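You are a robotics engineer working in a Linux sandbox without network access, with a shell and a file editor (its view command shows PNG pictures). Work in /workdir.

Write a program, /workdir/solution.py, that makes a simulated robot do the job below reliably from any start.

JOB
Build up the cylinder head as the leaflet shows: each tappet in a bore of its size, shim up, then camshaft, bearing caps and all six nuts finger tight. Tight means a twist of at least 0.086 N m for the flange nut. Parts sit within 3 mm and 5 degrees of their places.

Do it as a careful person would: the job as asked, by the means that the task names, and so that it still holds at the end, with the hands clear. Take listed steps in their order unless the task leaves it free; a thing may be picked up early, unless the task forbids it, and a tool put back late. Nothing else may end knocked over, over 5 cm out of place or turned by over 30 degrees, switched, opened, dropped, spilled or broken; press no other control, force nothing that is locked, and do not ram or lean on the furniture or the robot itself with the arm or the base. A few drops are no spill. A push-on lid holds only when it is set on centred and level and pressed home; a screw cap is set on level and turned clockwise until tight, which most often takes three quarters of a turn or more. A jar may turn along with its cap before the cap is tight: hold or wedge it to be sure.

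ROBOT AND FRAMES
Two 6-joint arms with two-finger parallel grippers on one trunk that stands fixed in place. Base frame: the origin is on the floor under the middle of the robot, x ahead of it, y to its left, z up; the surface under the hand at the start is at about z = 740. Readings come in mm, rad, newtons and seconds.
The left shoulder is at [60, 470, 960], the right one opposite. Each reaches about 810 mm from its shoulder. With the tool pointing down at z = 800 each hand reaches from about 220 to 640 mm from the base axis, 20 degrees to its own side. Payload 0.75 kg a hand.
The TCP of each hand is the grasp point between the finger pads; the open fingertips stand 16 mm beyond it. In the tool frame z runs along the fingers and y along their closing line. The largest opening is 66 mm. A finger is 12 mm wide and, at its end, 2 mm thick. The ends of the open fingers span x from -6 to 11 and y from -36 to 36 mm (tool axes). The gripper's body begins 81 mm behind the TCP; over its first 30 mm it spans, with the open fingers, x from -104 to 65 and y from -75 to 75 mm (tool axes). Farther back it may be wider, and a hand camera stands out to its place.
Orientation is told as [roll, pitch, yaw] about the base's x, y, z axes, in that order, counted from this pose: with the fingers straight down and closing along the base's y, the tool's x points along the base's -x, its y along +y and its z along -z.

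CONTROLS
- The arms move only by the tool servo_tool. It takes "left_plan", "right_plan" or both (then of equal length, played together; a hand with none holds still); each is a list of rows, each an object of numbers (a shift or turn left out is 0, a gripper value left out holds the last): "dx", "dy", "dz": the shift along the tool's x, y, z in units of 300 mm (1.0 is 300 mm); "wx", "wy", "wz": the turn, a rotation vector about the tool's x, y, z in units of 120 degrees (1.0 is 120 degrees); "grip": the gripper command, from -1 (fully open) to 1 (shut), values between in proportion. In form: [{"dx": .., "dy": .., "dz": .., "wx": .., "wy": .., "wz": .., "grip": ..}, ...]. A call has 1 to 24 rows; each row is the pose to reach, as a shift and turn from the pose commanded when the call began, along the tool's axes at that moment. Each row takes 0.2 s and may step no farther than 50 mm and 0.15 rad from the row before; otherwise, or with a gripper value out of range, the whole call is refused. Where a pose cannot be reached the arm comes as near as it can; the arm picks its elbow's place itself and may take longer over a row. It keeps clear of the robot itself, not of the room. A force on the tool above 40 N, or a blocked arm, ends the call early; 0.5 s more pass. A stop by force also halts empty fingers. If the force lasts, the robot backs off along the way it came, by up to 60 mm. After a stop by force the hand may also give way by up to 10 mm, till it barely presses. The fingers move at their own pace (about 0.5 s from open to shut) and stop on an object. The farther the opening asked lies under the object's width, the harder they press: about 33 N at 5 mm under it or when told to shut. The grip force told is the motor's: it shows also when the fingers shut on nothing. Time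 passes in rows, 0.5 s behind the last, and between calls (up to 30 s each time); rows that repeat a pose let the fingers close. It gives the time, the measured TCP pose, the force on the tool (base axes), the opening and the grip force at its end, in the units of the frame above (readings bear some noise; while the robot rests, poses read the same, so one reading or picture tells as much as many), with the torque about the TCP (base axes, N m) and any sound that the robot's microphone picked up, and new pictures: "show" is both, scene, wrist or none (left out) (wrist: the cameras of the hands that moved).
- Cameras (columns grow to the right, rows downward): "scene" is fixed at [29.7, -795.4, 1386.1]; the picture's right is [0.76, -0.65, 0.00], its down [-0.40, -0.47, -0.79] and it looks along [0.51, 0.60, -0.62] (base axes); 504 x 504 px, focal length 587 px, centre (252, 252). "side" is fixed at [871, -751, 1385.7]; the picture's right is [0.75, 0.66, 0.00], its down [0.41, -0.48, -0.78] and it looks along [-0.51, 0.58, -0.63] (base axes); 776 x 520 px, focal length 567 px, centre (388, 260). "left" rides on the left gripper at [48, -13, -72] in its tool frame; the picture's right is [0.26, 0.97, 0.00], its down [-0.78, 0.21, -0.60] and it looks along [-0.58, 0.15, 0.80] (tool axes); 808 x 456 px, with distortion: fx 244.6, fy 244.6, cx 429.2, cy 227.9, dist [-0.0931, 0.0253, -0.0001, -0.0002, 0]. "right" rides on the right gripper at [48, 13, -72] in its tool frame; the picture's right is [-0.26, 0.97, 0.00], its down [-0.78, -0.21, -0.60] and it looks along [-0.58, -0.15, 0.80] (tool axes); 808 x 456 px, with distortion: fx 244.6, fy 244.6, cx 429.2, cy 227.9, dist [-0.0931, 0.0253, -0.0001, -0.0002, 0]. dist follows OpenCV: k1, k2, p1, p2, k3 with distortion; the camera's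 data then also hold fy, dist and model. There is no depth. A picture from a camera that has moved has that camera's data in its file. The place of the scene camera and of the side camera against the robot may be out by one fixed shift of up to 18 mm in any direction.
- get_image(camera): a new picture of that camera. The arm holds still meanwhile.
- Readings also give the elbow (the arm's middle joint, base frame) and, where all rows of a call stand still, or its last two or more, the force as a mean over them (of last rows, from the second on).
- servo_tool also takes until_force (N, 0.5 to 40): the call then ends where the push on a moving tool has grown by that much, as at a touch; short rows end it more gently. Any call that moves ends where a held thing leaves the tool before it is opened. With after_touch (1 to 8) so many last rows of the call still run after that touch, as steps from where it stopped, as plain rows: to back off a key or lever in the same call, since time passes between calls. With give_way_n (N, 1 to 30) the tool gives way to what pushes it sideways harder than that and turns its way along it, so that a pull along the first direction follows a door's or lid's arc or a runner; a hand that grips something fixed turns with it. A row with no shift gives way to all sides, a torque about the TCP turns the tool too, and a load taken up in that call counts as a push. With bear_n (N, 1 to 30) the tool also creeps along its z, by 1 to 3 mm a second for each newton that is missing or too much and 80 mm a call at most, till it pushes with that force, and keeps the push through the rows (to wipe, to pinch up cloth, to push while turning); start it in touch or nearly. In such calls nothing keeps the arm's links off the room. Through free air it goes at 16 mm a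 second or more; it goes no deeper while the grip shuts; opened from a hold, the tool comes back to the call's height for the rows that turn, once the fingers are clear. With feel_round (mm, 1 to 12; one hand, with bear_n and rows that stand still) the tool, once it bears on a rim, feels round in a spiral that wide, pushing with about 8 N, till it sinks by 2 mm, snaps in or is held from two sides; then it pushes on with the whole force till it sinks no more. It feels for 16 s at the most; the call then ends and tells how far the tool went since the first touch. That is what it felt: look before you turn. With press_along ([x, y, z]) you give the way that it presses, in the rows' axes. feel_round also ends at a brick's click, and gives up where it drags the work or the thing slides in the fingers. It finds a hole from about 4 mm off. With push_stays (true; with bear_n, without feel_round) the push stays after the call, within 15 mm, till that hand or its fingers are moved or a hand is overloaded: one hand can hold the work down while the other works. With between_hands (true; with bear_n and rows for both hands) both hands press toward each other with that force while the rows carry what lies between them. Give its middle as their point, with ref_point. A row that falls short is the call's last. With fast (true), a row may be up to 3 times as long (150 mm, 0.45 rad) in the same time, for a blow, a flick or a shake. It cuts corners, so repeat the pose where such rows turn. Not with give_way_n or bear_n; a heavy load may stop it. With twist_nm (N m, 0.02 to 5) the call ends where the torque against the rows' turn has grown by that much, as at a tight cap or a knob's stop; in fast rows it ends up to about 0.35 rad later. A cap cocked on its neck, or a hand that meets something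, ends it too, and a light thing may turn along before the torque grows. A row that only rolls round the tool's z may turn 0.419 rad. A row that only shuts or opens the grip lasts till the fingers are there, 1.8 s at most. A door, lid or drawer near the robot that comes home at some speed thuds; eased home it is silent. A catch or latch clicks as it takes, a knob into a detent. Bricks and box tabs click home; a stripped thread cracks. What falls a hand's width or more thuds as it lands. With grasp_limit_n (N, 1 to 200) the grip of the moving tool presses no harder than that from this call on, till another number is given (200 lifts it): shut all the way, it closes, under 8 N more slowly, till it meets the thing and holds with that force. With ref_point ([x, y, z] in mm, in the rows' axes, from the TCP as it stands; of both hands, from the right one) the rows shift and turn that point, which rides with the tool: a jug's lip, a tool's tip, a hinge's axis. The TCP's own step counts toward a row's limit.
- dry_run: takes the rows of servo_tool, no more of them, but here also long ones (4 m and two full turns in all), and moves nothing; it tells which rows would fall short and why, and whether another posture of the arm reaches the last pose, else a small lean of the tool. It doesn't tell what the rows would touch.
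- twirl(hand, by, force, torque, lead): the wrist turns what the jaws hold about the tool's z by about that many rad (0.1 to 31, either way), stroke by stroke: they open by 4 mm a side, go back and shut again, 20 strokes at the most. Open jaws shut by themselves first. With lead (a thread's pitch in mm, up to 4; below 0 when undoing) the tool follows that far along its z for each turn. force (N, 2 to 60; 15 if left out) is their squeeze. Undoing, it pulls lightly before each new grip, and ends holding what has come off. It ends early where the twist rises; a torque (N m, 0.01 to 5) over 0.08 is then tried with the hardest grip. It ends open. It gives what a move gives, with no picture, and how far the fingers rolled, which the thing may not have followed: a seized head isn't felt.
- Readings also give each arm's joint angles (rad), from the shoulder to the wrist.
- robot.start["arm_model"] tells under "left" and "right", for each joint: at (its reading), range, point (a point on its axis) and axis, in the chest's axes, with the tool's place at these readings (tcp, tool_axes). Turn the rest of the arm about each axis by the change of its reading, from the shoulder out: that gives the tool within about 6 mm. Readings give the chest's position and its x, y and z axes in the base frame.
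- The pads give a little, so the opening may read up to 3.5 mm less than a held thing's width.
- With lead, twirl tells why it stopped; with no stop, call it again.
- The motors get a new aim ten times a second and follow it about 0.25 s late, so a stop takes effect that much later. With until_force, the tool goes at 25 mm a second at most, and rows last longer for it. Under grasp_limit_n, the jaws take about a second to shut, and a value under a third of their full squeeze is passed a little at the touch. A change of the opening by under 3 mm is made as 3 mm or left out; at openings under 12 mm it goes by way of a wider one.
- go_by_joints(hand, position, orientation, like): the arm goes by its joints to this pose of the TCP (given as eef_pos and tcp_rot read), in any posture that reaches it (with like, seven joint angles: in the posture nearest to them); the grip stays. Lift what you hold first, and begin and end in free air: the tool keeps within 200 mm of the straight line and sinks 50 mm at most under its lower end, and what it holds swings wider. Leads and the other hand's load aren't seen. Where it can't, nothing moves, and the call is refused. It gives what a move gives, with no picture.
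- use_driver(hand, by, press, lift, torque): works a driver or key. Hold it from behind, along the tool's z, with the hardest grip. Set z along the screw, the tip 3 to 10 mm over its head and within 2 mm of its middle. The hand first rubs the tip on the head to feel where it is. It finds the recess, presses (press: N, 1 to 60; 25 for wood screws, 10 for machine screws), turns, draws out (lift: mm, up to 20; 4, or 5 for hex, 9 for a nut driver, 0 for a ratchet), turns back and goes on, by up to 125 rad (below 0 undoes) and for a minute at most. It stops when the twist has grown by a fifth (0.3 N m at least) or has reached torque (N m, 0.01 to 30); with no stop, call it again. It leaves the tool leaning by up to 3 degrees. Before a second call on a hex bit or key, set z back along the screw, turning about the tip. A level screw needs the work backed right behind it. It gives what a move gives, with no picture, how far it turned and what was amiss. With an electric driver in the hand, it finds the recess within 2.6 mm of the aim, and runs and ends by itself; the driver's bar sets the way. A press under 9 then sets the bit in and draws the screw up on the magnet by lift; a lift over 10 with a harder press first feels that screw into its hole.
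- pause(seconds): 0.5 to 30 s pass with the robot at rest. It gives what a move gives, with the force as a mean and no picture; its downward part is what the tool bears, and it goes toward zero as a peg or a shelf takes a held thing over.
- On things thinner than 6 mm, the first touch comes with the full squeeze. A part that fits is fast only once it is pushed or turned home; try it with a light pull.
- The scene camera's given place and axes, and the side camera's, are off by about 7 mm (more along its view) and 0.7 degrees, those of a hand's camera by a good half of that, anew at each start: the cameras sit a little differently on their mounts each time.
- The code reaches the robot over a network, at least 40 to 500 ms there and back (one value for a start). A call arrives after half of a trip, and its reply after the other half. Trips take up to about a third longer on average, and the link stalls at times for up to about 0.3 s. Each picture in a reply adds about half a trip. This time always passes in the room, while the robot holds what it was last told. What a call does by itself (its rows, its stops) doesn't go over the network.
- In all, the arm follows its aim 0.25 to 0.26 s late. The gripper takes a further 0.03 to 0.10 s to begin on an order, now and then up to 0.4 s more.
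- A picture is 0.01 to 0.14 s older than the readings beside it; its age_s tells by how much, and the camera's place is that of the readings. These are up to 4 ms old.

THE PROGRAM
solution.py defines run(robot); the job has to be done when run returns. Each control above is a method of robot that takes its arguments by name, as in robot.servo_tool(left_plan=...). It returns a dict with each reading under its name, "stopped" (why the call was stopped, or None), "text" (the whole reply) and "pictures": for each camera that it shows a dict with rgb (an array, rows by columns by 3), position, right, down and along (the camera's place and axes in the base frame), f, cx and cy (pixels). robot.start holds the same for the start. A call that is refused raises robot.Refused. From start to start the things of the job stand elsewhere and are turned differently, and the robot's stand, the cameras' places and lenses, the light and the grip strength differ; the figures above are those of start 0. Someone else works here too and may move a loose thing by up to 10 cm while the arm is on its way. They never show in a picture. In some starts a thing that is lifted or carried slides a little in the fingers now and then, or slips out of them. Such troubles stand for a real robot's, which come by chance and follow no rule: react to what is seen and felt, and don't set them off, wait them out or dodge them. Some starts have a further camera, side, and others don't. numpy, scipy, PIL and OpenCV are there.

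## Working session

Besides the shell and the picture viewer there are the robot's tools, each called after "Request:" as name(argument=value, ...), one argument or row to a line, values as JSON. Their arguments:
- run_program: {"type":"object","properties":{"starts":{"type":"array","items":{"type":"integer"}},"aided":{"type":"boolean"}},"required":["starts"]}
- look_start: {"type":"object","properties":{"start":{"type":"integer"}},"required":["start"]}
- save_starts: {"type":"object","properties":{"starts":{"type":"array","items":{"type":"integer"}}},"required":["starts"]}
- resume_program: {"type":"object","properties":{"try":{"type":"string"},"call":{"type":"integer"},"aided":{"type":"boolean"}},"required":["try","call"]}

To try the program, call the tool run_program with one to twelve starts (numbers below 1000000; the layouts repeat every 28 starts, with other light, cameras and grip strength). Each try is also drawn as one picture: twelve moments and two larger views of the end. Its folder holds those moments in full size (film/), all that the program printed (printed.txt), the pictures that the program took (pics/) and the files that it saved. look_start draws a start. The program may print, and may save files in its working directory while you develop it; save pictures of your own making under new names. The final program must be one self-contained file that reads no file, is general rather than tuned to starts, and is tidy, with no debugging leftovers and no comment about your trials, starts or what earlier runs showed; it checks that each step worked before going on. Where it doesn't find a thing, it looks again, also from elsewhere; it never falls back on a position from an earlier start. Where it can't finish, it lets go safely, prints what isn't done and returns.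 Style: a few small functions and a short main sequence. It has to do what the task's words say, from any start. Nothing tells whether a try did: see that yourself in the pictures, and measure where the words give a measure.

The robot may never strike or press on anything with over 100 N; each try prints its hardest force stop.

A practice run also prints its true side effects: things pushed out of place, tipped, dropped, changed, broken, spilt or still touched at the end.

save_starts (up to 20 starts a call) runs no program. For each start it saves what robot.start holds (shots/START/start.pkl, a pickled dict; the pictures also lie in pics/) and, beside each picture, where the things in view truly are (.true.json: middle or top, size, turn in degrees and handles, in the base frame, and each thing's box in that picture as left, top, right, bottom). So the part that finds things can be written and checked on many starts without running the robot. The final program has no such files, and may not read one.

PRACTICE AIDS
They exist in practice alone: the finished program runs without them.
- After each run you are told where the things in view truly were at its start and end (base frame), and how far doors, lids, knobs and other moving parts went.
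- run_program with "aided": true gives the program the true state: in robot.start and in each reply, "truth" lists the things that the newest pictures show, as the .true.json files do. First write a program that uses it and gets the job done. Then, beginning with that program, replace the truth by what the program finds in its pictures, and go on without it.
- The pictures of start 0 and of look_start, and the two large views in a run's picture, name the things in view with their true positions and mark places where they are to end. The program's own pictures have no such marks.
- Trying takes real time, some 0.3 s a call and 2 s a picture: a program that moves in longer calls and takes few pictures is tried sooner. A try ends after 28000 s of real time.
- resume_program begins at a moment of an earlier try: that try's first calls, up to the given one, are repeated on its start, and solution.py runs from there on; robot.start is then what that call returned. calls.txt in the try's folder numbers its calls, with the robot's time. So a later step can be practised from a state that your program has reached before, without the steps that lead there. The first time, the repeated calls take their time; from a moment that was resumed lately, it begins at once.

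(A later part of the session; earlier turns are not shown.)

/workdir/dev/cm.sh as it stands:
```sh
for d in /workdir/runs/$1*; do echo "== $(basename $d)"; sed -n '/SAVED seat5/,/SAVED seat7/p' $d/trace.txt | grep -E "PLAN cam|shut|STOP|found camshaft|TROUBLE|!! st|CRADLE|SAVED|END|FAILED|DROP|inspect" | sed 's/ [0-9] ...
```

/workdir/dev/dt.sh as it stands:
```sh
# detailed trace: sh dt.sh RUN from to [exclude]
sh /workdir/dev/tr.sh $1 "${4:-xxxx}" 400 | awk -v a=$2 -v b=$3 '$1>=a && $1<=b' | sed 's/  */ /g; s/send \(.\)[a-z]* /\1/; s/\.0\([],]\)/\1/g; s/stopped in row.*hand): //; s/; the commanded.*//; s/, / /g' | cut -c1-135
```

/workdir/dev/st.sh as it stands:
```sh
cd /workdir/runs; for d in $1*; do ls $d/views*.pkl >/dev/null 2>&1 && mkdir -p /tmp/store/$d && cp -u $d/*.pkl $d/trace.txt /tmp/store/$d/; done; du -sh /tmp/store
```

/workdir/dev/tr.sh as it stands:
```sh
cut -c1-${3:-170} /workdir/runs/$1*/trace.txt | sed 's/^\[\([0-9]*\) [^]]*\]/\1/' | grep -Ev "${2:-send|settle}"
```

Request:
run_program(
  starts=[0,3,5,8,9,11,12,13,14,18,23,25],
  aided=true,
)

```text
start 0: the program crashed; ended at 311 s after 167 calls; force stops 0; side effects: none; picture: runs/052_start0/film.png
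truly, at the start (base frame, mm): large tappet middle [434.0, 218.0, 757.0], turned -73.0 degrees; small tappet middle [455.0, 152.0, 757.0], turned -73.0 degrees; large tappet middle [396.0, 133.0, 757.0], turned -73.0 degrees; small tappet middle [493.0, 237.0, 757.0], turned -73.0 degrees; large tappet middle [375.0, 200.0, 757.0], turned -73.0 degrees; small tappet middle [514.0, 170.0, 757.0], turned -73.0 degrees; camshaft middle [334.0, -122.0, 780.0], turned -93.0 degrees; bearing cap middle [611.0, -399.0, 754.0], turned -104.0 degrees; bearing cap middle [597.0, -455.0, 754.0], turned -104.0 degrees; bearing cap middle [583.0, -511.0, 754.0], turned -104.0 degrees; flange nut middle [534.0, -379.0, 750.0], turned -104.0 degrees; flange nut middle [490.0, -368.0, 750.0], turned -104.0 degrees; flange nut middle [520.0, -436.0, 750.0], turned -104.0 degrees; flange nut middle [475.0, -424.0, 750.0], turned -104.0 degrees; flange nut middle [506.0, -492.0, 750.0], turned -104.0 degrees; flange nut middle [461.0, -481.0, 750.0], turned -104.0 degrees
truly, at the end (base frame, mm): large tappet middle [434.0, 218.0, 757.0], turned -73.0 degrees; small tappet middle [455.0, 152.0, 757.0], turned -73.0 degrees; large tappet middle [396.0, 133.0, 757.0], turned -73.0 degrees; small tappet middle [493.0, 237.0, 757.0], turned -73.0 degrees; large tappet middle [375.0, 200.0, 757.0], turned -73.0 degrees; small tappet middle [514.0, 170.0, 757.0], turned -73.0 degrees; camshaft middle [500.0, -142.0, 842.0], turned -90.0 degrees; bearing cap middle [611.0, -399.0, 754.0], turned -104.0 degrees; bearing cap middle [597.0, -455.0, 754.0], turned -104.0 degrees; bearing cap middle [583.0, -511.0, 754.0], turned -104.0 degrees; flange nut middle [534.0, -379.0, 750.0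], turned -104.0 degrees; flange nut middle [490.0, -368.0, 750.0], turned -104.0 degrees; flange nut middle [520.0, -436.0, 750.0], turned -104.0 degrees; flange nut middle [475.0, -424.0, 750.0], turned -104.0 degrees; flange nut middle [506.0, -492.0, 750.0], turned -104.0 degrees; flange nut middle [461.0, -481.0, 750.0], turned -104.0 degrees
Traceback (most recent call last):
  File "solution.py", line 2104, in run
    job.persist(9,job.fill,SEATS[6]);save(job,'seat6');job.return_cradle()
                                                       ~~~~~~~~~~~~~~~~~^^
  File "solution.py", line 1953, in return_cradle
    self.take(route.arm, part, route.hold)
    ~~~~~~~~~^^^^^^^^^^^^^^^^^^^^^^^^^^^^^
  File "solution.py", line 1738, in take
    error = self.reach_for(arm, part, hold)
  File "solution.py", line 1724, in reach_for
    self.locate(arm, part)
    ~~~~~~~~~~~^^^^^^^^^^^
  File "solution.py", line 1658, in locate
    self.forget(part)
    ~~~~~~~~~~~^^^^^^
  File "solution.py", line 1532, in forget
    self.scene.parts.remove(part)
    ~~~~~~~~~~~~~~~~~~~~~~~^^^^^^
ValueError: list.remove(x): x not in list

start 3: the program ran to its end; ended at 311 s after 198 calls; force stops 0; side effects: none; picture: runs/052_start3/film.png
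truly, at the start (base frame, mm): large tappet middle [411.0, 238.0, 757.0], turned -75.0 degrees; small tappet middle [429.0, 170.0, 757.0], turned -75.0 degrees; large tappet middle [369.0, 154.0, 757.0], turned -75.0 degrees; small tappet middle [470.0, 254.0, 757.0], turned -75.0 degrees; large tappet middle [351.0, 222.0, 757.0], turned -75.0 degrees; small tappet middle [489.0, 187.0, 757.0], turned -75.0 degrees; camshaft middle [361.0, -143.0, 780.0], turned -92.0 degrees; bearing cap middle [500.0, -387.0, 754.0], turned -59.0 degrees; bearing cap middle [530.0, -437.0, 754.0], turned -59.0 degrees; bearing cap middle [560.0, -487.0, 754.0], turned -59.0 degrees; flange nut middle [432.0, -428.0, 750.0], turned -59.0 degrees; flange nut middle [393.0, -452.0, 750.0], turned -59.0 degrees; flange nut middle [462.0, -478.0, 750.0], turned -59.0 degrees; flange nut middle [423.0, -501.0, 750.0], turned -59.0 degrees; flange nut middle [492.0, -527.0, 750.0], turned -59.0 degrees; flange nut middle [453.0, -551.0, 750.0], turned -59.0 degrees
truly, at the end (base frame, mm): large tappet middle [411.0, 238.0, 757.0], turned -75.0 degrees; small tappet middle [429.0, 170.0, 757.0], turned -75.0 degrees; large tappet middle [369.0, 154.0, 757.0], turned -75.0 degrees; small tappet middle [470.0, 254.0, 757.0], turned -75.0 degrees; large tappet middle [351.0, 222.0, 757.0], turned -75.0 degrees; small tappet middle [489.0, 187.0, 757.0], turned -75.0 degrees; camshaft middle [500.0, -92.0, 842.0], turned -90.0 degrees; bearing cap middle [500.0, -387.0, 754.0], turned -59.0 degrees; bearing cap middle [530.0, -437.0, 754.0], turned -59.0 degrees; bearing cap middle [560.0, -487.0, 754.0], turned -59.0 degrees; flange nut middle [432.0, -428.0, 750.0], turned -59.0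 degrees; flange nut middle [393.0, -452.0, 750.0], turned -59.0 degrees; flange nut middle [462.0, -478.0, 750.0], turned -59.0 degrees; flange nut middle [423.0, -501.0, 750.0], turned -59.0 degrees; flange nut middle [492.0, -527.0, 750.0], turned -59.0 degrees; flange nut middle [453.0, -551.0, 750.0], turned -59.0 degrees

start 5: the program ran to its end; ended at 544 s after 292 calls; force stops 0; side effects: none; picture: runs/052_start5/film.png
truly, at the start (base frame, mm): large tappet middle [563.0, 269.0, 757.0], turned -115.0 degrees; small tappet middle [533.0, 206.0, 757.0], turned -115.0 degrees; large tappet middle [477.0, 232.0, 757.0], turned -115.0 degrees; small tappet middle [619.0, 243.0, 757.0], turned -115.0 degrees; large tappet middle [507.0, 296.0, 757.0], turned -115.0 degrees; small tappet middle [589.0, 179.0, 757.0], turned -115.0 degrees; camshaft middle [318.0, -101.0, 780.0], turned -84.0 degrees; bearing cap middle [540.0, -385.0, 754.0], turned -76.0 degrees; bearing cap middle [554.0, -442.0, 754.0], turned -76.0 degrees; bearing cap middle [568.0, -498.0, 754.0], turned -76.0 degrees; flange nut middle [463.0, -404.0, 750.0], turned -76.0 degrees; flange nut middle [419.0, -415.0, 750.0], turned -76.0 degrees; flange nut middle [477.0, -461.0, 750.0], turned -76.0 degrees; flange nut middle [433.0, -472.0, 750.0], turned -76.0 degrees; flange nut middle [491.0, -517.0, 750.0], turned -76.0 degrees; flange nut middle [447.0, -528.0, 750.0], turned -76.0 degrees
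truly, at the end (base frame, mm): large tappet middle [563.0, 269.0, 757.0], turned -115.0 degrees; small tappet middle [533.0, 206.0, 757.0], turned -115.0 degrees; large tappet middle [477.0, 232.0, 757.0], turned -115.0 degrees; small tappet middle [619.0, 243.0, 757.0], turned -115.0 degrees; large tappet middle [507.0, 296.0, 757.0], turned -115.0 degrees; small tappet middle [589.0, 179.0, 757.0], turned -115.0 degrees; camshaft middle [500.0, -92.0, 842.0], turned -90.0 degrees; bearing cap middle [540.0, -385.0, 754.0], turned -76.0 degrees; bearing cap middle [554.0, -442.0, 754.0], turned -76.0 degrees; bearing cap middle [568.0, -498.0, 754.0], turned -76.0 degrees; flange nut middle [463.0, -404.0, 750.0], turned -76.0 degrees; flange nut middle [419.0, -415.0, 750.0], turned -76.0 degrees; flange nut middle [477.0, -461.0, 750.0], turned -76.0 degrees; flange nut middle [433.0, -472.0, 750.0], turned -76.0 degrees; flange nut middle [491.0, -517.0, 750.0], turned -76.0 degrees; flange nut middle [447.0, -528.0, 750.0], turned -76.0 degrees

start 8: the program ran to its end; ended at 284 s after 159 calls; force stops 0; side effects: none; picture: runs/052_start8/film.png
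truly, at the start (base frame, mm): large tappet middle [495.0, 288.0, 757.0], turned -57.0 degrees; small tappet middle [533.0, 229.0, 757.0], turned -57.0 degrees; large tappet middle [481.0, 195.0, 757.0], turned -57.0 degrees; small tappet middle [547.0, 321.0, 757.0], turned -57.0 degrees; large tappet middle [443.0, 254.0, 757.0], turned -57.0 degrees; small tappet middle [585.0, 262.0, 757.0], turned -57.0 degrees; camshaft middle [371.0, -91.0, 780.0], turned -89.0 degrees; bearing cap middle [647.0, -370.0, 754.0], turned -109.0 degrees; bearing cap middle [628.0, -425.0, 754.0], turned -109.0 degrees; bearing cap middle [609.0, -479.0, 754.0], turned -109.0 degrees; flange nut middle [572.0, -344.0, 750.0], turned -109.0 degrees; flange nut middle [529.0, -329.0, 750.0], turned -109.0 degrees; flange nut middle [553.0, -399.0, 750.0], turned -109.0 degrees; flange nut middle [510.0, -383.0, 750.0], turned -109.0 degrees; flange nut middle [534.0, -453.0, 750.0], turned -109.0 degrees; flange nut middle [491.0, -438.0, 750.0], turned -109.0 degrees
truly, at the end (base frame, mm): large tappet middle [495.0, 288.0, 757.0], turned -57.0 degrees; small tappet middle [533.0, 229.0, 757.0], turned -57.0 degrees; large tappet middle [481.0, 195.0, 757.0], turned -57.0 degrees; small tappet middle [547.0, 321.0, 757.0], turned -57.0 degrees; large tappet middle [443.0, 254.0, 757.0], turned -57.0 degrees; small tappet middle [585.0, 262.0, 757.0], turned -57.0 degrees; camshaft middle [550.0, -42.0, 842.0], turned -90.0 degrees; bearing cap middle [647.0, -370.0, 754.0], turned -109.0 degrees; bearing cap middle [628.0, -425.0, 754.0], turned -109.0 degrees; bearing cap middle [609.0, -479.0, 754.0], turned -109.0 degrees; flange nut middle [572.0, -344.0, 750.0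], turned -109.0 degrees; flange nut middle [529.0, -329.0, 750.0], turned -109.0 degrees; flange nut middle [553.0, -399.0, 750.0], turned -109.0 degrees; flange nut middle [510.0, -383.0, 750.0], turned -109.0 degrees; flange nut middle [534.0, -453.0, 750.0], turned -109.0 degrees; flange nut middle [491.0, -438.0, 750.0], turned -109.0 degrees

start 9: the program ran to its end; ended at 453 s after 215 calls; force stops 0; side effects: none; picture: runs/052_start9/film.png
truly, at the start (base frame, mm): large tappet middle [499.0, 229.0, 757.0], turned -121.0 degrees; small tappet middle [463.0, 169.0, 757.0], turned -121.0 degrees; large tappet middle [409.0, 201.0, 757.0], turned -121.0 degrees; small tappet middle [552.0, 197.0, 757.0], turned -121.0 degrees; large tappet middle [446.0, 261.0, 757.0], turned -121.0 degrees; small tappet middle [516.0, 137.0, 757.0], turned -121.0 degrees; camshaft middle [274.0, -62.0, 780.0], turned -93.0 degrees; bearing cap middle [444.0, -397.0, 754.0], turned -103.0 degrees; bearing cap middle [431.0, -453.0, 754.0], turned -103.0 degrees; bearing cap middle [418.0, -510.0, 754.0], turned -103.0 degrees; flange nut middle [367.0, -379.0, 750.0], turned -103.0 degrees; flange nut middle [322.0, -369.0, 750.0], turned -103.0 degrees; flange nut middle [354.0, -436.0, 750.0], turned -103.0 degrees; flange nut middle [309.0, -425.0, 750.0], turned -103.0 degrees; flange nut middle [341.0, -492.0, 750.0], turned -103.0 degrees; flange nut middle [296.0, -482.0, 750.0], turned -103.0 degrees
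truly, at the end (base frame, mm): large tappet middle [499.0, 229.0, 757.0], turned -121.0 degrees; small tappet middle [463.0, 169.0, 757.0], turned -121.0 degrees; large tappet middle [409.0, 201.0, 757.0], turned -121.0 degrees; small tappet middle [552.0, 197.0, 757.0], turned -121.0 degrees; large tappet middle [446.0, 261.0, 757.0], turned -121.0 degrees; small tappet middle [516.0, 137.0, 757.0], turned -121.0 degrees; camshaft middle [450.0, -92.0, 842.0], turned -90.0 degrees; bearing cap middle [444.0, -397.0, 754.0], turned -103.0 degrees; bearing cap middle [431.0, -453.0, 754.0], turned -103.0 degrees; bearing cap middle [418.0, -510.0, 754.0], turned -103.0 degrees; flange nut middle [367.0, -379.0, 750.0], turned -103.0 degrees; flange nut middle [322.0, -369.0, 750.0], turned -103.0 degrees; flange nut middle [354.0, -436.0, 750.0], turned -103.0 degrees; flange nut middle [309.0, -425.0, 750.0], turned -103.0 degrees; flange nut middle [341.0, -492.0, 750.0], turned -103.0 degrees; flange nut middle [296.0, -482.0, 750.0], turned -103.0 degrees
The cradle is still out of place.

start 11: the program ran to its end; ended at 544 s after 251 calls; force stops 0; side effects: ch rest on the floor; picture: runs/052_start11/film.png
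truly, at the start (base frame, mm): large tappet middle [531.0, 259.0, 757.0], turned -71.0 degrees; small tappet middle [554.0, 193.0, 757.0], turned -71.0 degrees; large tappet middle [496.0, 173.0, 757.0], turned -71.0 degrees; small tappet middle [590.0, 279.0, 757.0], turned -71.0 degrees; large tappet middle [473.0, 239.0, 757.0], turned -71.0 degrees; small tappet middle [613.0, 213.0, 757.0], turned -71.0 degrees; camshaft middle [458.0, -117.0, 780.0], turned -91.0 degrees; bearing cap middle [628.0, -371.0, 754.0], turned -98.0 degrees; bearing cap middle [620.0, -429.0, 754.0], turned -98.0 degrees; bearing cap middle [612.0, -486.0, 754.0], turned -98.0 degrees; flange nut middle [550.0, -361.0, 750.0], turned -98.0 degrees; flange nut middle [504.0, -355.0, 750.0], turned -98.0 degrees; flange nut middle [542.0, -418.0, 750.0], turned -98.0 degrees; flange nut middle [496.0, -412.0, 750.0], turned -98.0 degrees; flange nut middle [534.0, -476.0, 750.0], turned -98.0 degrees; flange nut middle [488.0, -469.0, 750.0], turned -98.0 degrees
truly, at the end (base frame, mm): large tappet middle [531.0, 259.0, 757.0], turned -71.0 degrees; small tappet middle [554.0, 193.0, 757.0], turned -71.0 degrees; large tappet middle [496.0, 173.0, 757.0], turned -71.0 degrees; small tappet middle [590.0, 279.0, 757.0], turned -71.0 degrees; large tappet middle [473.0, 239.0, 757.0], turned -71.0 degrees; small tappet middle [613.0, 213.0, 757.0], turned -71.0 degrees; camshaft middle [600.0, -91.0, 842.0], turned -90.0 degrees; bearing cap middle [628.0, -371.0, 754.0], turned -98.0 degrees; bearing cap middle [620.0, -429.0, 754.0], turned -98.0 degrees; bearing cap middle [612.0, -486.0, 754.0], turned -98.0 degrees; flange nut middle [550.0, -361.0, 750.0], turned -98.0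 degrees; flange nut middle [504.0, -355.0, 750.0], turned -98.0 degrees; flange nut middle [542.0, -418.0, 750.0], turned -98.0 degrees; flange nut middle [496.0, -412.0, 750.0], turned -98.0 degrees; flange nut middle [534.0, -476.0, 750.0], turned -98.0 degrees; flange nut middle [488.0, -469.0, 750.0], turned -98.0 degrees

start 12: the program ran to its end; ended at 615 s after 264 calls; force stops 0; side effects: none; picture: runs/052_start12/film.png
truly, at the start (base frame, mm): large tappet middle [539.0, 359.0, 757.0], turned -70.0 degrees; small tappet middle [562.0, 293.0, 757.0], turned -70.0 degrees; large tappet middle [504.0, 272.0, 757.0], turned -70.0 degrees; small tappet middle [597.0, 379.0, 757.0], turned -70.0 degrees; large tappet middle [480.0, 338.0, 757.0], turned -70.0 degrees; small tappet middle [621.0, 313.0, 757.0], turned -70.0 degrees; camshaft middle [413.0, 6.0, 780.0], turned -95.0 degrees; bearing cap middle [681.0, -296.0, 754.0], turned -122.0 degrees; bearing cap middle [650.0, -345.0, 754.0], turned -122.0 degrees; bearing cap middle [619.0, -394.0, 754.0], turned -122.0 degrees; flange nut middle [615.0, -254.0, 750.0], turned -122.0 degrees; flange nut middle [576.0, -229.0, 750.0], turned -122.0 degrees; flange nut middle [584.0, -303.0, 750.0], turned -122.0 degrees; flange nut middle [545.0, -278.0, 750.0], turned -122.0 degrees; flange nut middle [553.0, -352.0, 750.0], turned -122.0 degrees; flange nut middle [514.0, -327.0, 750.0], turned -122.0 degrees
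truly, at the end (base frame, mm): large tappet middle [539.0, 359.0, 757.0], turned -70.0 degrees; small tappet middle [562.0, 293.0, 757.0], turned -70.0 degrees; large tappet middle [504.0, 272.0, 757.0], turned -70.0 degrees; small tappet middle [597.0, 379.0, 757.0], turned -70.0 degrees; large tappet middle [480.0, 338.0, 757.0], turned -70.0 degrees; small tappet middle [621.0, 313.0, 757.0], turned -70.0 degrees; camshaft middle [600.0, 8.0, 842.0], turned -90.0 degrees; bearing cap middle [681.0, -296.0, 754.0], turned -122.0 degrees; bearing cap middle [650.0, -345.0, 754.0], turned -122.0 degrees; bearing cap middle [619.0, -394.0, 754.0], turned -122.0 degrees; flange nut middle [615.0, -254.0, 750.0], turned -122.0 degrees; flange nut middle [576.0, -229.0, 750.0], turned -122.0 degrees; flange nut middle [584.0, -303.0, 750.0], turned -122.0 degrees; flange nut middle [545.0, -278.0, 750.0], turned -122.0 degrees; flange nut middle [553.0, -352.0, 750.0], turned -122.0 degrees; flange nut middle [514.0, -327.0, 750.0], turned -122.0 degrees

start 13: the program ran to its end; ended at 272 s after 171 calls; force stops 0; side effects: none; picture: runs/052_start13/film.png
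truly, at the start (base frame, mm): large tappet middle [540.0, 319.0, 757.0], turned -125.0 degrees; small tappet middle [500.0, 261.0, 757.0], turned -125.0 degrees; large tappet middle [449.0, 297.0, 757.0], turned -125.0 degrees; small tappet middle [591.0, 283.0, 757.0], turned -125.0 degrees; large tappet middle [489.0, 354.0, 757.0], turned -125.0 degrees; small tappet middle [551.0, 226.0, 757.0], turned -125.0 degrees; camshaft middle [380.0, -94.0, 780.0], turned -100.0 degrees; bearing cap middle [551.0, -375.0, 754.0], turned -113.0 degrees; bearing cap middle [528.0, -429.0, 754.0], turned -113.0 degrees; bearing cap middle [505.0, -482.0, 754.0], turned -113.0 degrees; flange nut middle [478.0, -344.0, 750.0], turned -113.0 degrees; flange nut middle [436.0, -326.0, 750.0], turned -113.0 degrees; flange nut middle [455.0, -398.0, 750.0], turned -113.0 degrees; flange nut middle [413.0, -379.0, 750.0], turned -113.0 degrees; flange nut middle [432.0, -451.0, 750.0], turned -113.0 degrees; flange nut middle [390.0, -433.0, 750.0], turned -113.0 degrees
truly, at the end (base frame, mm): large tappet middle [540.0, 319.0, 757.0], turned -125.0 degrees; small tappet middle [500.0, 261.0, 757.0], turned -125.0 degrees; large tappet middle [449.0, 297.0, 757.0], turned -125.0 degrees; small tappet middle [591.0, 283.0, 757.0], turned -125.0 degrees; large tappet middle [489.0, 354.0, 757.0], turned -125.0 degrees; small tappet middle [551.0, 226.0, 757.0], turned -125.0 degrees; camshaft middle [550.0, -42.0, 842.0], turned -90.0 degrees; bearing cap middle [551.0, -375.0, 754.0], turned -113.0 degrees; bearing cap middle [528.0, -429.0, 754.0], turned -113.0 degrees; bearing cap middle [505.0, -482.0, 754.0], turned -113.0 degrees; flange nut middle [478.0, -344.0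, 750.0], turned -113.0 degrees; flange nut middle [436.0, -326.0, 750.0], turned -113.0 degrees; flange nut middle [455.0, -398.0, 750.0], turned -113.0 degrees; flange nut middle [413.0, -379.0, 750.0], turned -113.0 degrees; flange nut middle [432.0, -451.0, 750.0], turned -113.0 degrees; flange nut middle [390.0, -433.0, 750.0], turned -113.0 degrees

start 14: the program ran to its end; ended at 398 s after 179 calls; force stops 0; side effects: none; picture: runs/052_start14/film.png
truly, at the start (base frame, mm): large tappet middle [611.0, 257.0, 757.0], turned -74.0 degrees; small tappet middle [631.0, 189.0, 757.0], turned -74.0 degrees; large tappet middle [571.0, 172.0, 757.0], turned -74.0 degrees; small tappet middle [670.0, 274.0, 757.0], turned -74.0 degrees; large tappet middle [551.0, 239.0, 757.0], turned -74.0 degrees; small tappet middle [690.0, 207.0, 757.0], turned -74.0 degrees; camshaft middle [430.0, -67.0, 780.0], turned -90.0 degrees; bearing cap middle [545.0, -381.0, 754.0], turned -89.0 degrees; bearing cap middle [546.0, -439.0, 754.0], turned -89.0 degrees; bearing cap middle [547.0, -497.0, 754.0], turned -89.0 degrees; flange nut middle [466.0, -382.0, 750.0], turned -89.0 degrees; flange nut middle [420.0, -383.0, 750.0], turned -89.0 degrees; flange nut middle [467.0, -440.0, 750.0], turned -89.0 degrees; flange nut middle [421.0, -441.0, 750.0], turned -89.0 degrees; flange nut middle [468.0, -498.0, 750.0], turned -89.0 degrees; flange nut middle [422.0, -499.0, 750.0], turned -89.0 degrees
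truly, at the end (base frame, mm): large tappet middle [611.0, 257.0, 757.0], turned -74.0 degrees; small tappet middle [631.0, 189.0, 757.0], turned -74.0 degrees; large tappet middle [571.0, 172.0, 757.0], turned -74.0 degrees; small tappet middle [670.0, 274.0, 757.0], turned -74.0 degrees; large tappet middle [551.0, 239.0, 757.0], turned -74.0 degrees; small tappet middle [690.0, 207.0, 757.0], turned -74.0 degrees; camshaft middle [600.0, -91.0, 842.0], turned -90.0 degrees; bearing cap middle [545.0, -381.0, 754.0], turned -89.0 degrees; bearing cap middle [546.0, -439.0, 754.0], turned -89.0 degrees; bearing cap middle [547.0, -497.0, 754.0], turned -89.0 degrees; flange nut middle [466.0, -382.0, 750.0], turned -89.0 degrees; flange nut middle [420.0, -383.0, 750.0], turned -89.0 degrees; flange nut middle [467.0, -440.0, 750.0], turned -89.0 degrees; flange nut middle [421.0, -441.0, 750.0], turned -89.0 degrees; flange nut middle [468.0, -498.0, 750.0], turned -89.0 degrees; flange nut middle [422.0, -499.0, 750.0], turned -89.0 degrees

start 18: the program ran to its end; ended at 280 s after 166 calls; force stops 0; side effects: none; picture: runs/052_start18/film.png
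truly, at the start (base frame, mm): large tappet middle [597.0, 357.0, 757.0], turned -121.0 degrees; small tappet middle [561.0, 297.0, 757.0], turned -121.0 degrees; large tappet middle [508.0, 329.0, 757.0], turned -121.0 degrees; small tappet middle [650.0, 325.0, 757.0], turned -121.0 degrees; large tappet middle [544.0, 389.0, 757.0], turned -121.0 degrees; small tappet middle [614.0, 265.0, 757.0], turned -121.0 degrees; camshaft middle [351.0, -32.0, 780.0], turned -89.0 degrees; bearing cap middle [631.0, -287.0, 754.0], turned -96.0 degrees; bearing cap middle [626.0, -345.0, 754.0], turned -96.0 degrees; bearing cap middle [620.0, -402.0, 754.0], turned -96.0 degrees; flange nut middle [553.0, -279.0, 750.0], turned -96.0 degrees; flange nut middle [507.0, -275.0, 750.0], turned -96.0 degrees; flange nut middle [547.0, -337.0, 750.0], turned -96.0 degrees; flange nut middle [501.0, -333.0, 750.0], turned -96.0 degrees; flange nut middle [541.0, -395.0, 750.0], turned -96.0 degrees; flange nut middle [496.0, -390.0, 750.0], turned -96.0 degrees
truly, at the end (base frame, mm): large tappet middle [597.0, 357.0, 757.0], turned -121.0 degrees; small tappet middle [561.0, 297.0, 757.0], turned -121.0 degrees; large tappet middle [508.0, 329.0, 757.0], turned -121.0 degrees; small tappet middle [650.0, 325.0, 757.0], turned -121.0 degrees; large tappet middle [544.0, 389.0, 757.0], turned -121.0 degrees; small tappet middle [614.0, 265.0, 757.0], turned -121.0 degrees; camshaft middle [550.0, 8.0, 842.0], turned -90.0 degrees; bearing cap middle [631.0, -287.0, 754.0], turned -96.0 degrees; bearing cap middle [626.0, -345.0, 754.0], turned -96.0 degrees; bearing cap middle [620.0, -402.0, 754.0], turned -96.0 degrees; flange nut middle [553.0, -279.0, 750.0],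 turned -96.0 degrees; flange nut middle [507.0, -275.0, 750.0], turned -96.0 degrees; flange nut middle [547.0, -337.0, 750.0], turned -96.0 degrees; flange nut middle [501.0, -333.0, 750.0], turned -96.0 degrees; flange nut middle [541.0, -395.0, 750.0], turned -96.0 degrees; flange nut middle [496.0, -390.0, 750.0], turned -96.0 degrees

start 23: the program ran to its end; ended at 470 s after 239 calls; force stops 0; side effects: none; picture: runs/052_start23/film.png
truly, at the start (base frame, mm): large tappet middle [658.0, 279.0, 757.0], turned -128.0 degrees; small tappet middle [615.0, 224.0, 757.0], turned -128.0 degrees; large tappet middle [566.0, 262.0, 757.0], turned -128.0 degrees; small tappet middle [707.0, 241.0, 757.0], turned -128.0 degrees; large tappet middle [609.0, 317.0, 757.0], turned -128.0 degrees; small tappet middle [664.0, 186.0, 757.0], turned -128.0 degrees; camshaft middle [434.0, -86.0, 780.0], turned -92.0 degrees; bearing cap middle [647.0, -371.0, 754.0], turned -102.0 degrees; bearing cap middle [634.0, -427.0, 754.0], turned -102.0 degrees; bearing cap middle [622.0, -484.0, 754.0], turned -102.0 degrees; flange nut middle [570.0, -354.0, 750.0], turned -102.0 degrees; flange nut middle [525.0, -344.0, 750.0], turned -102.0 degrees; flange nut middle [557.0, -410.0, 750.0], turned -102.0 degrees; flange nut middle [512.0, -400.0, 750.0], turned -102.0 degrees; flange nut middle [545.0, -467.0, 750.0], turned -102.0 degrees; flange nut middle [500.0, -457.0, 750.0], turned -102.0 degrees
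truly, at the end (base frame, mm): large tappet middle [658.0, 279.0, 757.0], turned -128.0 degrees; small tappet middle [615.0, 224.0, 757.0], turned -128.0 degrees; large tappet middle [566.0, 262.0, 757.0], turned -128.0 degrees; small tappet middle [707.0, 241.0, 757.0], turned -128.0 degrees; large tappet middle [609.0, 317.0, 757.0], turned -128.0 degrees; small tappet middle [664.0, 186.0, 757.0], turned -128.0 degrees; camshaft middle [600.0, -41.0, 842.0], turned -90.0 degrees; bearing cap middle [647.0, -371.0, 754.0], turned -102.0 degrees; bearing cap middle [634.0, -427.0, 754.0], turned -102.0 degrees; bearing cap middle [622.0, -484.0, 754.0], turned -102.0 degrees; flange nut middle [570.0, -354.0, 750.0], turned -102.0 degrees; flange nut middle [525.0, -344.0, 750.0], turned -102.0 degrees; flange nut middle [557.0, -410.0, 750.0], turned -102.0 degrees; flange nut middle [512.0, -400.0, 750.0], turned -102.0 degrees; flange nut middle [545.0, -467.0, 750.0], turned -102.0 degrees; flange nut middle [500.0, -457.0, 750.0], turned -102.0 degrees

start 25: the program ran to its end; ended at 317 s after 176 calls; force stops 0; side effects: none; picture: runs/052_start25/film.png
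truly, at the start (base frame, mm): large tappet middle [635.0, 384.0, 757.0], turned -94.0 degrees; small tappet middle [630.0, 314.0, 757.0], turned -94.0 degrees; large tappet middle [568.0, 318.0, 757.0], turned -94.0 degrees; small tappet middle [696.0, 380.0, 757.0], turned -94.0 degrees; large tappet middle [573.0, 388.0, 757.0], turned -94.0 degrees; small tappet middle [692.0, 310.0, 757.0], turned -94.0 degrees; camshaft middle [428.0, 4.0, 780.0], turned -92.0 degrees; bearing cap middle [679.0, -292.0, 754.0], turned -105.0 degrees; bearing cap middle [663.0, -348.0, 754.0], turned -105.0 degrees; bearing cap middle [648.0, -404.0, 754.0], turned -105.0 degrees; flange nut middle [602.0, -271.0, 750.0], turned -105.0 degrees; flange nut middle [558.0, -259.0, 750.0], turned -105.0 degrees; flange nut middle [587.0, -327.0, 750.0], turned -105.0 degrees; flange nut middle [543.0, -315.0, 750.0], turned -105.0 degrees; flange nut middle [571.0, -383.0, 750.0], turned -105.0 degrees; flange nut middle [527.0, -371.0, 750.0], turned -105.0 degrees
truly, at the end (base frame, mm): large tappet middle [635.0, 384.0, 757.0], turned -94.0 degrees; small tappet middle [630.0, 314.0, 757.0], turned -94.0 degrees; large tappet middle [568.0, 318.0, 757.0], turned -94.0 degrees; small tappet middle [696.0, 380.0, 757.0], turned -94.0 degrees; large tappet middle [573.0, 388.0, 757.0], turned -94.0 degrees; small tappet middle [692.0, 310.0, 757.0], turned -94.0 degrees; camshaft middle [600.0, 8.0, 842.0], turned -90.0 degrees; bearing cap middle [679.0, -292.0, 754.0], turned -105.0 degrees; bearing cap middle [663.0, -348.0, 754.0], turned -105.0 degrees; bearing cap middle [648.0, -404.0, 754.0], turned -105.0 degrees; flange nut middle [602.0, -271.0, 750.0], turned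 -105.0 degrees; flange nut middle [558.0, -259.0, 750.0], turned -105.0 degrees; flange nut middle [587.0, -327.0, 750.0], turned -105.0 degrees; flange nut middle [543.0, -315.0, 750.0], turned -105.0 degrees; flange nut middle [571.0, -383.0, 750.0], turned -105.0 degrees; flange nut middle [527.0, -371.0, 750.0], turned -105.0 degrees
```

```bash
cd /workdir && sh dev/st.sh 052; sh dev/cm.sh 052 110 | grep -vE "shut|DROPPED|SAVED|\] END|STOP|^\[4[0-9]\] PLAN|with both"
```

```text
6.5G	/tmp/store
== 052_start0
[72] DROP ['left'] [461.7 -155.7 906.9]
[98] found camshaft (205, 0.83) 28.37 [368.8 -135.9 760.6] 123.68 TRUE [374.0, -139.0, 763.0] yaw -91.0 tilt 1
[101] CRADLE (73, 1.0) [0 0 -14.8 -1.5 71.6 -0.3]
[101] PLAN camshaft SHARED [368.6 -156.1 759.8] inf [-160, -165]
[101] PLAN camshaft [368.6 -156.1 759.8] right 4.34 tilt -170  
[136] inspect (143, 0.65) [3.7 0.1 -0.2 -0.5 0.2 0.1] TRUE [500.0, -142.0, 842.0] yaw -90.0 tilt 115
[136] PLAN camshaft [495.2 -158.8 839.6] right 4.12 tilt -180  
[154] inspect (192, 0.66) [-2.1 0 -0 -0.7 -0.3 -0.2] TRUE [500.0, -142.0, 842.0] yaw -90.0 tilt 123
[158] CRADLE (74, 1.0) [0 0 -14.8 -0.9 71.7 -0.4]
== 052_start11
[75] DROP ['left'] [497.2 -160.7 905.1]
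[117] found camshaft (183, 0.75) 20.88 [491.8 -170 766.4] 14.56 TRUE [496.0, -167.0, 766.0] yaw -90.0 tilt 11
[120] CRADLE (100, 0.97) [-0.1 -0 31.9 -9.8 54.6 0.4]
[120] PLAN camshaft SHARED [491.4 -190.2 766.1] 18.65 [-25, -20]
[120] PLAN camshaft [491.4 -190.2 766.1] right 2.36 tilt 15  
[136] !! stopped the held thing left the tool
[143] found camshaft (188, 0.71) 21.4 [496.4 -169.7 766.6] 27.5 TRUE [501.0, -166.0, 767.0] yaw -94.0 tilt 25
[146] CRADLE (103, 1.0) [-0 -0 32 -10.2 54.7 0.2]
[146] PLAN camshaft SHARED [494.7 -189.8 766.3] inf [150, -15]
[146] PLAN camshaft [494.7 -189.8 766.3] right 4.76 tilt -10  
[164] !! stopped the held thing left the tool
[177] found camshaft (235, 0.81) 34.55 [384.6 -146.5 763.2] 123.9 TRUE [388.0, -145.0, 763.0] yaw -90.0 tilt 1
[180] CRADLE (53, 0.51) [-0 0 0.8 142.5 140.5 -0.9]
[183] CRADLE (33, 0.55) [-0 0 0.9 25.4 133.7 -0.5]
[186] CRADLE (48, 0.75) [0 -0 0.9 27.6 144.2 -0.4]
[186] PLAN camshaft SHARED [384.5 -166.6 762.4] inf [150, 140]
[186] PLAN camshaft [384.5 -166.6 762.4] right 5.54 tilt 5  
[221] inspect (163, 0.8) [5.4 0.1 0.5 0.6 -0.4 0] TRUE [600.0, -91.0, 842.0] yaw -90.0 tilt 113
[221] PLAN camshaft [596.1 -115.6 842.6] right 4.23 tilt 0  
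[241] inspect (147, 0.65) [0.8 0 0.1 0 -0.3 -0.2] TRUE [600.0, -91.0, 842.0] yaw -90.0 tilt 119
[245] CRADLE (53, 0.51) [-0 -0 0.8 141.3 140.4 -0.6]
[248] CRADLE (32, 0.53) [-0 0 0.9 24.7 134 -0.5]
[251] CRADLE (43, 0.7) [-0 -0 0.8 49.7 144.2 -0.6]
== 052_start12
[75] DROP ['right'] [412.8 -11.3 833]
[81] !! stopped stopped (left hand): the held thing left the tool
[90] found camshaft (231, 0.72) 29.94 [427.1 36.4 779.7] 54.02 TRUE [428.0, 32.0, 780.0] yaw -99.0 tilt 54
[94] CRADLE (64, 1.0) [-0 0 -4.1 16.6 -9.8 1.7]
[94] PLAN camshaft SHARED [424.1 16.4 779.8] 14.94 [-15, -30]
[94] PLAN camshaft [424.1 16.4 779.8] left 7.36 tilt -63  DRAG [ -2.66 -17.8    0.  ]
[114] found camshaft (190, 0.75) 19.76 [428 21.6 780] 53.25 TRUE [429.0, 17.0, 780.0] yaw -98.0 tilt 52
[118] CRADLE (58, 1.0) [-0 0 -3.5 2.6 -11.9 1.7]
[118] PLAN camshaft SHARED [425.1 1.6 780.2] 15.72 [-25, -30]
[118] PLAN camshaft [425.1 1.6 780.2] left 7.49 tilt -81  DRAG [ 5.58 39.61  0.  ]
[137] found camshaft (193, 0.74) 20.5 [430.3 58.9 779.9] 51.94 TRUE [431.0, 54.0, 780.0] yaw -98.0 tilt 52
[141] CRADLE (60, 1.0) [-0 0 -3.9 39.4 -11 1.7]
[141] PLAN camshaft SHARED [427.3 38.9 780.1] 11.02 [-15, -35]
[213] inspect (128, 0.81) [4.5 -0.1 0.2 0.1 0.2 0] TRUE [600.0, 8.0, 842.0] yaw -90.0 tilt 6
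[213] PLAN camshaft [598.9 -5.9 841.9] right 2.74 tilt 18  
[237] inspect (141, 0.66) [0.5 0.3 -0.2 -1.5 0.3 0.7] TRUE [600.0, 8.0, 842.0] yaw -90.0 tilt 1
[241] CRADLE (77, 1.0) [-0 0.1 -3.9 39.5 -11.5 0.8]
[264] CRADLE (85, 1.0) [-0 0.1 -0 1.8 1.6 0.7]
== 052_start13
[72] DROP ['right'] [483.6 -118.7 907.5]
[108] found camshaft (160, 0.8) 22.88 [499.3 -98.7 837.5] 4.13 TRUE [496.0, -98.0, 839.0] yaw -92.0 tilt 3
[111] CRADLE (103, 1.0) [-0.1 0.1 -0.2 -1.4 0.3 -1.9]
[111] PLAN camshaft SHARED [498.6 -118.8 836.5] 4.37 [30, -15]
[165] inspect (78, 0.72) [1.9 0 0 -0.7 -0.1 -0.2] TRUE [550.0, -42.0, 842.0] yaw -90.0 tilt 1
[171] CRADLE (103, 1.0) [-0.1 0.1 -0.1 -0.9 0.3 -1.7]
== 052_start14
[65] DROP ['right'] [489.4 -33.8 927.6]
[75] found camshaft (156, 0.73) 17.4 [492.5 -15.5 761.7] 15.08 TRUE [491.0, -22.0, 763.0] yaw -90.0 tilt 11
[78] CRADLE (75, 1.0) [-0 -0 0 2.4 0.4 0.4]
[78] PLAN camshaft SHARED [492.6 -35.7 761] inf [-30, -165]
[78] PLAN camshaft [492.6 -35.7 761] right 5.9 tilt 0  DRAG [  0.3 -40.    0. ]
[103] found camshaft (214, 0.63) 14.22 [490.3 -53 761.1] 125.56 TRUE [487.0, -60.0, 763.0] yaw -90.0 tilt 11
[106] CRADLE (76, 1.0) [-0 0 0 2.6 0.4 0.3]
[106] PLAN camshaft SHARED [490.5 -73.2 760.3] inf [150, -165]
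[106] PLAN camshaft [490.5 -73.2 760.3] right 8.66 tilt 162  DRAG [  0.18 -18.     0.  ]
[112] TROUBLE the camshaft has turned
[113] PLAN camshaft SHARED [489.5 -73.2 761.5] 3.43 [-30, 25]
[175] inspect (173, 0.68) [-2 0.2 -0.1 -0.9 0 0.7] TRUE [600.0, -91.0, 842.0] yaw -90.0 tilt 3
[179] CRADLE (77, 1.0) [-0 -0 0.1 2.9 0.6 0.7]
== 052_start18
[71] !! stopped the held thing left the tool
[85] DROP ['right'] [355.4 -49.6 808.4]
[97] found camshaft (229, 0.74) 39.85 [355.7 -32 779] 8.28 TRUE [354.0, -35.0, 780.0] yaw -90.0 tilt 8
[100] CRADLE (77, 1.0) [-0.1 0.1 -1.6 1.3 -0.9 -0.8]
[100] PLAN camshaft SHARED [355.7 -52.2 779] 1.78 [15, -35]
[159] inspect (111, 0.83) [-0.3 -0.4 0.1 -0 0.1 0.5] TRUE [550.0, 8.0, 842.0] yaw -90.0 tilt 0
[166] CRADLE (98, 1.0) [-0.1 0.1 -1.7 0.7 -1.1 -0.8]
== 052_start23
[73] DROP ['right'] [481.6 -138.1 906.7]
[74] !! stopped the held thing left the tool
[131] found camshaft (146, 0.76) 13.95 [487.2 -73 763] 102.77 TRUE [485.0, -72.0, 763.0] yaw -89.0 tilt 101
[134] CRADLE (103, 1.0) [-0.1 0 1.8 -0.7 3.8 0.9]
[134] PLAN camshaft SHARED [487.6 -93.1 762.1] 3.37 [155, 165]
[175] !! stopped the held thing left the tool
[206] found camshaft (172, 0.73) 21.82 [601.9 -42.4 842.7] 124.19 TRUE [600.0, -41.0, 842.0] yaw -90.0 tilt 13
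[209] CRADLE (103, 1.0) [-0.1 0 1.7 -0.2 3.1 1.1]
[213] inspect (145, 0.74) [-11.8 -0 0.1 0.8 -0.2 -0.1] TRUE [600.0, -41.0, 842.0] yaw -90.0 tilt 131
[213] PLAN camshaft [601.5 -62.7 842.8] right 5.29 tilt 162  
[234] inspect (73, 0.72) [-0.1 0.3 -0.6 0.2 -0.8 -0.3] TRUE [600.0, -41.0, 842.0] yaw -90.0 tilt 122
[239] CRADLE (103, 1.0) [-0.1 0 1.8 -0.6 3.4 0.9]
== 052_start25
[70] DROP ['right'] [432.7 -13.1 882.4]
[112] found camshaft (226, 0.78) 39.47 [426.6 12.4 791.7] 12.78 TRUE [421.0, 11.0, 792.0] yaw -96.0 tilt 11
[116] CRADLE (54, 0.98) [-0 0 -4.7 -20.4 15 -1]
[116] PLAN camshaft SHARED [424.5 -7.4 795] 1.86 [-30, -20]
[170] inspect (94, 0.75) [-2.9 -0.2 0.2 -0.3 0.4 0.2] TRUE [600.0, 8.0, 842.0] yaw -90.0 tilt 2
[176] CRADLE (90, 1.0) [-0.1 0.1 -4.9 -18.8 14.3 1.2]
== 052_start3
[68] DROP ['right'] [367.7 -180.1 808.5]
[93] found camshaft (142, 0.78) 26.14 [368.4 -169.5 761.1] 20.9 TRUE [372.0, -170.0, 763.0] yaw -95.0 tilt 21
[96] CRADLE (102, 0.99) [-0 -0 -3 0.8 36.1 -1.1]
[96] PLAN camshaft SHARED [366.5 -189.6 760.2] 2.82 [15, -15]
[173] inspect (63, 0.63) [-0.3 0.4 -0.1 -0.7 0 -0.6] TRUE [500.0, -92.0, 842.0] yaw -90.0 tilt 3
[180] CRADLE (102, 0.99) [-0 -0 -3 0.7 35.8 -1.2]
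[198] CRADLE (103, 1.0) [-0 -0 -0.4 0.5 -0.1 -1]
== 052_start5
[71] DROP ['left'] [407.4 -116.8 906.9]
[110] found camshaft (163, 0.7) 11.27 [400.4 -106.6 761.9] 13.32 TRUE [399.0, -108.0, 763.0] yaw -94.0 tilt 9
[113] CRADLE (87, 1.0) [-0.1 0 0.1 2 0.9 -0.1]
[113] PLAN camshaft SHARED [398.8 -126.7 761] 6.87 [-15, 15]
[191] inspect (174, 0.69) [1.6 -1.9 -0.2 0.6 0.2 5.2] TRUE [500.0, -89.0, 848.0] yaw -90.0 tilt 3
[191] PLAN camshaft [501.1 -110.3 846.3] right 1.24 tilt 0  
[212] inspect (186, 0.75) [-0.9 -2.8 0 2.5 -0.1 5.2] TRUE [500.0, -89.0, 848.0] yaw -90.0 tilt 4
[212] PLAN camshaft [501.3 -108.5 846.3] right 1.23 tilt 0  
[231] inspect (156, 0.72) [-0.2 -3.2 0.2 3.1 -0.5 4.6] TRUE [500.0, -89.0, 848.0] yaw -90.0 tilt 3
[231] PLAN camshaft SHARED [501.8 -107.8 845.6] 1.4 [25, 15]
[287] inspect (193, 0.71) [2.5 0.3 -0 -1.6 0.2 0.9] TRUE [500.0, -92.0, 842.0] yaw -90.0 tilt 1
[292] CRADLE (86, 1.0) [-0.1 0 0.1 1.7 0.4 -0.3]
== 052_start8
[66] DROP ['left'] [373.2 -106.4 809.7]
[95] found camshaft (243, 0.81) 47.75 [373.3 -86.8 779.1] 8.64 TRUE [371.0, -91.0, 780.0] yaw -88.0 tilt 5
[98] CRADLE (66, 0.96) [-0.1 0.1 1.1 2.8 0.1 -0.5]
[98] PLAN camshaft SHARED [374.1 -107 779.1] 1.78 [-25, -30]
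[153] inspect (105, 0.83) [1.1 -0.1 -0 -0.2 0 0.1] TRUE [550.0, -42.0, 842.0] yaw -90.0 tilt 1
[159] CRADLE (102, 0.99) [-0.1 0 1 2.3 -0.4 -0.7]
== 052_start9
[73] DROP ['right'] [356.6 -90 906]
[74] !! stopped the held thing left the tool
[120] found camshaft (241, 0.81) 36.68 [302 7.8 761.7] 100.83 TRUE [303.0, 1.0, 763.0] yaw -93.0 tilt 101
[123] CRADLE (51, 0.98) [0 -0 -12.5 6.1 48.3 -0.6]
[123] PLAN camshaft SHARED [301.2 -12.3 761] 1.09 [-165, 165]
[184] inspect (74, 0.74) [-5.4 0.1 -0.2 -0.7 -0.2 0.1] TRUE [450.0, -92.0, 842.0] yaw -90.0 tilt 127
[184] PLAN camshaft [449.9 -104.4 841.3] right 4.1 tilt -180  
[202] inspect (213, 0.71) [-0.5 0 -0.1 -0.6 -0.3 -0.1] TRUE [450.0, -92.0, 842.0] yaw -90.0 tilt 123
[206] CRADLE (51, 0.96) [-0 -0 -12.4 5.2 48.7 -0.6]
[209] CRADLE (53, 1.0) [-0 -0 -12.4 5.6 48.5 -0.5]
[212] CRADLE (53, 1.0) [-0 -0 -12.4 5.4 48.7 -0.6]
[215] CRADLE (49, 0.92) [-0 -0 -12.4 5.7 48.6 -0.5]
```

```bash
cd /workdir && sh dev/dt.sh 052_start18 42 86 "lower|centre|found" | grep -vE "^(4[3-9]|5[0-9]|6[0-5]) [lr][0-9]" | cut -c1-125; grep "PLAN" runs/052_start14/trace.txt | head -3
```

```text
42 l1 at [329 430.4 1030] e [5 -20 1 -1 -5 2] q [-213 -505 2189 114 1117 -248] w 61.0 F [5 -0.3 0.7] 
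42 cross right 780 [330 -430 1030]
43 cross left 780 [342 73.4 828.6]
46 locate (113 0.62) [1.2 -0.9 0.4 0.7 -0.1 0]
49 locate (86 0.49) [0 -0 0.1 -0.4 -0.3 0.3]
54 locate (78 0.46) [0 -0.2 0.1 0.2 0 -0.1]
54 grasp error [-0.1 -0 -0.3 -0.2 1.1 -0.8] TRUE [351 -32 780] yaw -89.0 tilt 0 off [ 2.9 2. -1.4]
55 shut 33.5 32.8
56 cross right 780 [350.5 -169 832.8]
59 locate (197 0.64) [-1.3 0.1 -0.6 0.7 0.8 0.4]
62 locate (158 0.58) [0 0.5 -0.3 -0.8 -0.8 -0.4]
65 locate (138 0.54) [0.1 0.1 0.1 -1.1 0.5 0.1]
65 grasp error [0.4 0.2 0.1 0.6 -0.2 0.2] TRUE [352 -32 780] yaw -89.0 tilt 0 off [ 1.8 0.8 -1.5]
66 r3 at [355 -169.3 790.2] e [2 -3 -12 1 -6 -2] q [776 407 2044 148 415 -969] w 33.5 F [-3 -2.7 3.3] 
66 shut 33.5 32.8
67 l1 at [351 73.6 787.2] e [-0 -62 -12 -4 3 3] q [-944 567 1751 -5 519 -2502] w 33.5 F [2.3 -2.6 -9.6] 
67 r1 at [355.6 -169 791.4] e [-1 -50 -9 2 5 0] q [776 404 2044 144 414 -964] w 33.5 F [3.1 3 -8.5] 
68 l6 at [351.8 73.8 822.6] e [-1 -63 -16 -1 -2 -3] q [-943 494 1734 3 609 -2508] w 33.5 F [-0.5 2.2 -10] 
68 r6 at [355.9 -169.1 826.7] e [2 -48 -18 -10 5 13] q [774 315 2031 117 512 -934] w 33.5 F [-0.6 -1.9 -9.5] 
69 in hand (79 0.49) [1.3 0.1 0.3 0.3 -0.2 1] w 33.5 lean 2.03 TRUE [353 -32 816] yaw -89.0 tilt 1 off [ 3. 2.1 -1.3]
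70 in hand (156 0.59) [1.2 0 -0.6 0 -0.2 -1] w 33.5 lean 1.25 TRUE [353 -32 816] yaw -89.0 tilt 1 off [ 1.6 1.1 -0.7]
70 PLACES [356.3 -50 814.4] [355.4 -50.3 815.4]
71 !! stopped the held thing left the tool
71 l16 at [354.9 70.7 848.1] e [0 0 0 0 0 0] q [-943 447 1719 7 647 -2508] w 0.0 F [-1.9 2.5 0] the held thing left the tool
71 r16 at [355.5 -169.3 839.9] e [0 0 0 0 0 0] q [774 284 2021 105 555 -926] w 33.5 F [0.6 -0.5 -2.5] the held thing left the
71 TROUBLE with both the held thing left the tool
72 l6 at [356.5 67.5 899.3] e [1 -25 -10 3 6 -5] q [-943 361 1672 9 752 -2510] w 0.0 F [0.1 -0.4 -4.2] 
72 r6 at [356.5 -167.1 890.6] e [-2 -39 -12 -3 -0 13] q [776 181 1968 80 696 -902] w 33.5 F [0.3 0.1 -9] 
75 r2 at [356.6 -168.1 884.8] e [4 -7 -1 0 -7 -2] q [775 193 1972 77 689 -900] w 33.5 F [-0.3 -0.8 0] 
76 r2 at [355.9 -168.5 877.9] e [6 -8 -1 0 -9 -4] q [775 208 1976 81 679 -901] w 33.5 F [0.5 -2.8 -0.1] 
77 r2 at [357.1 -168.5 871.7] e [6 -8 1 2 -11 -3] q [775 224 1977 76 665 -904] w 33.5 F [0.4 -2.2 0.6] 
78 r2 at [356.7 -167.9 865.7] e [7 -7 -2 2 -6 -2] q [776 236 1984 80 645 -901] w 33.5 F [0.7 -2 0.3] 
79 r2 at [356.2 -168.6 858.9] e [5 -7 -3 9 -6 -15] q [779 249 1991 74 628 -893] w 33.5 F [0.9 -2 -1.1] 
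80 r2 at [356.2 -168.2 852.8] e [5 -7 -0 7 -9 -10] q [780 263 1995 74 612 -897] w 33.5 F [1.6 -0.8 0.1] 
81 r2 at [356.4 -167.7 846.5] e [5 -9 0 6 -8 -9] q [781 278 1999 76 593 -898] w 33.5 F [0.8 -1.4 0.4] 
82 r2 at [355.9 -168.3 840.5] e [5 -6 -3 6 -6 -11] q [781 289 2007 77 574 -897] w 33.5 F [1.1 -1.3 0.2] 
83 r2 at [356.1 -168.4 834.2] e [5 -7 -2 5 -7 -12] q [781 303 2011 78 555 -897] w 33.5 F [1.5 -1.6 -0.2] 
84 r2 at [356.4 -168 828.1] e [6 -8 0 5 -8 -13] q [782 319 2014 79 537 -897] w 33.5 F [1.5 0.2 0] 
85 r1 at [356.1 -168.1 822.1] e [6 -7 -1 3 -7 -13] q [783 332 2019 82 518 -900] w 33.5 F [1.4 -0.7 -0.3] 
85 DROP ['right'] [355.4 -49.6 808.4]
86 r2 at [356.2 -168.4 821.9] e [6 -7 -2 3 -7 -12] q [782 332 2019 82 518 -900] w 59.7 F [-1.2 -0.5 -0.3] 
[46 85s c19] PLAN camshaft SHARED [431.8 -83.2 778.9] inf [150, -15]
[46 85s c28] PLAN camshaft [431.8 -83.2 778.9] right 2.62 tilt 10  
[78 161s c58] PLAN camshaft SHARED [492.6 -35.7 761] inf [-30, -165]
```

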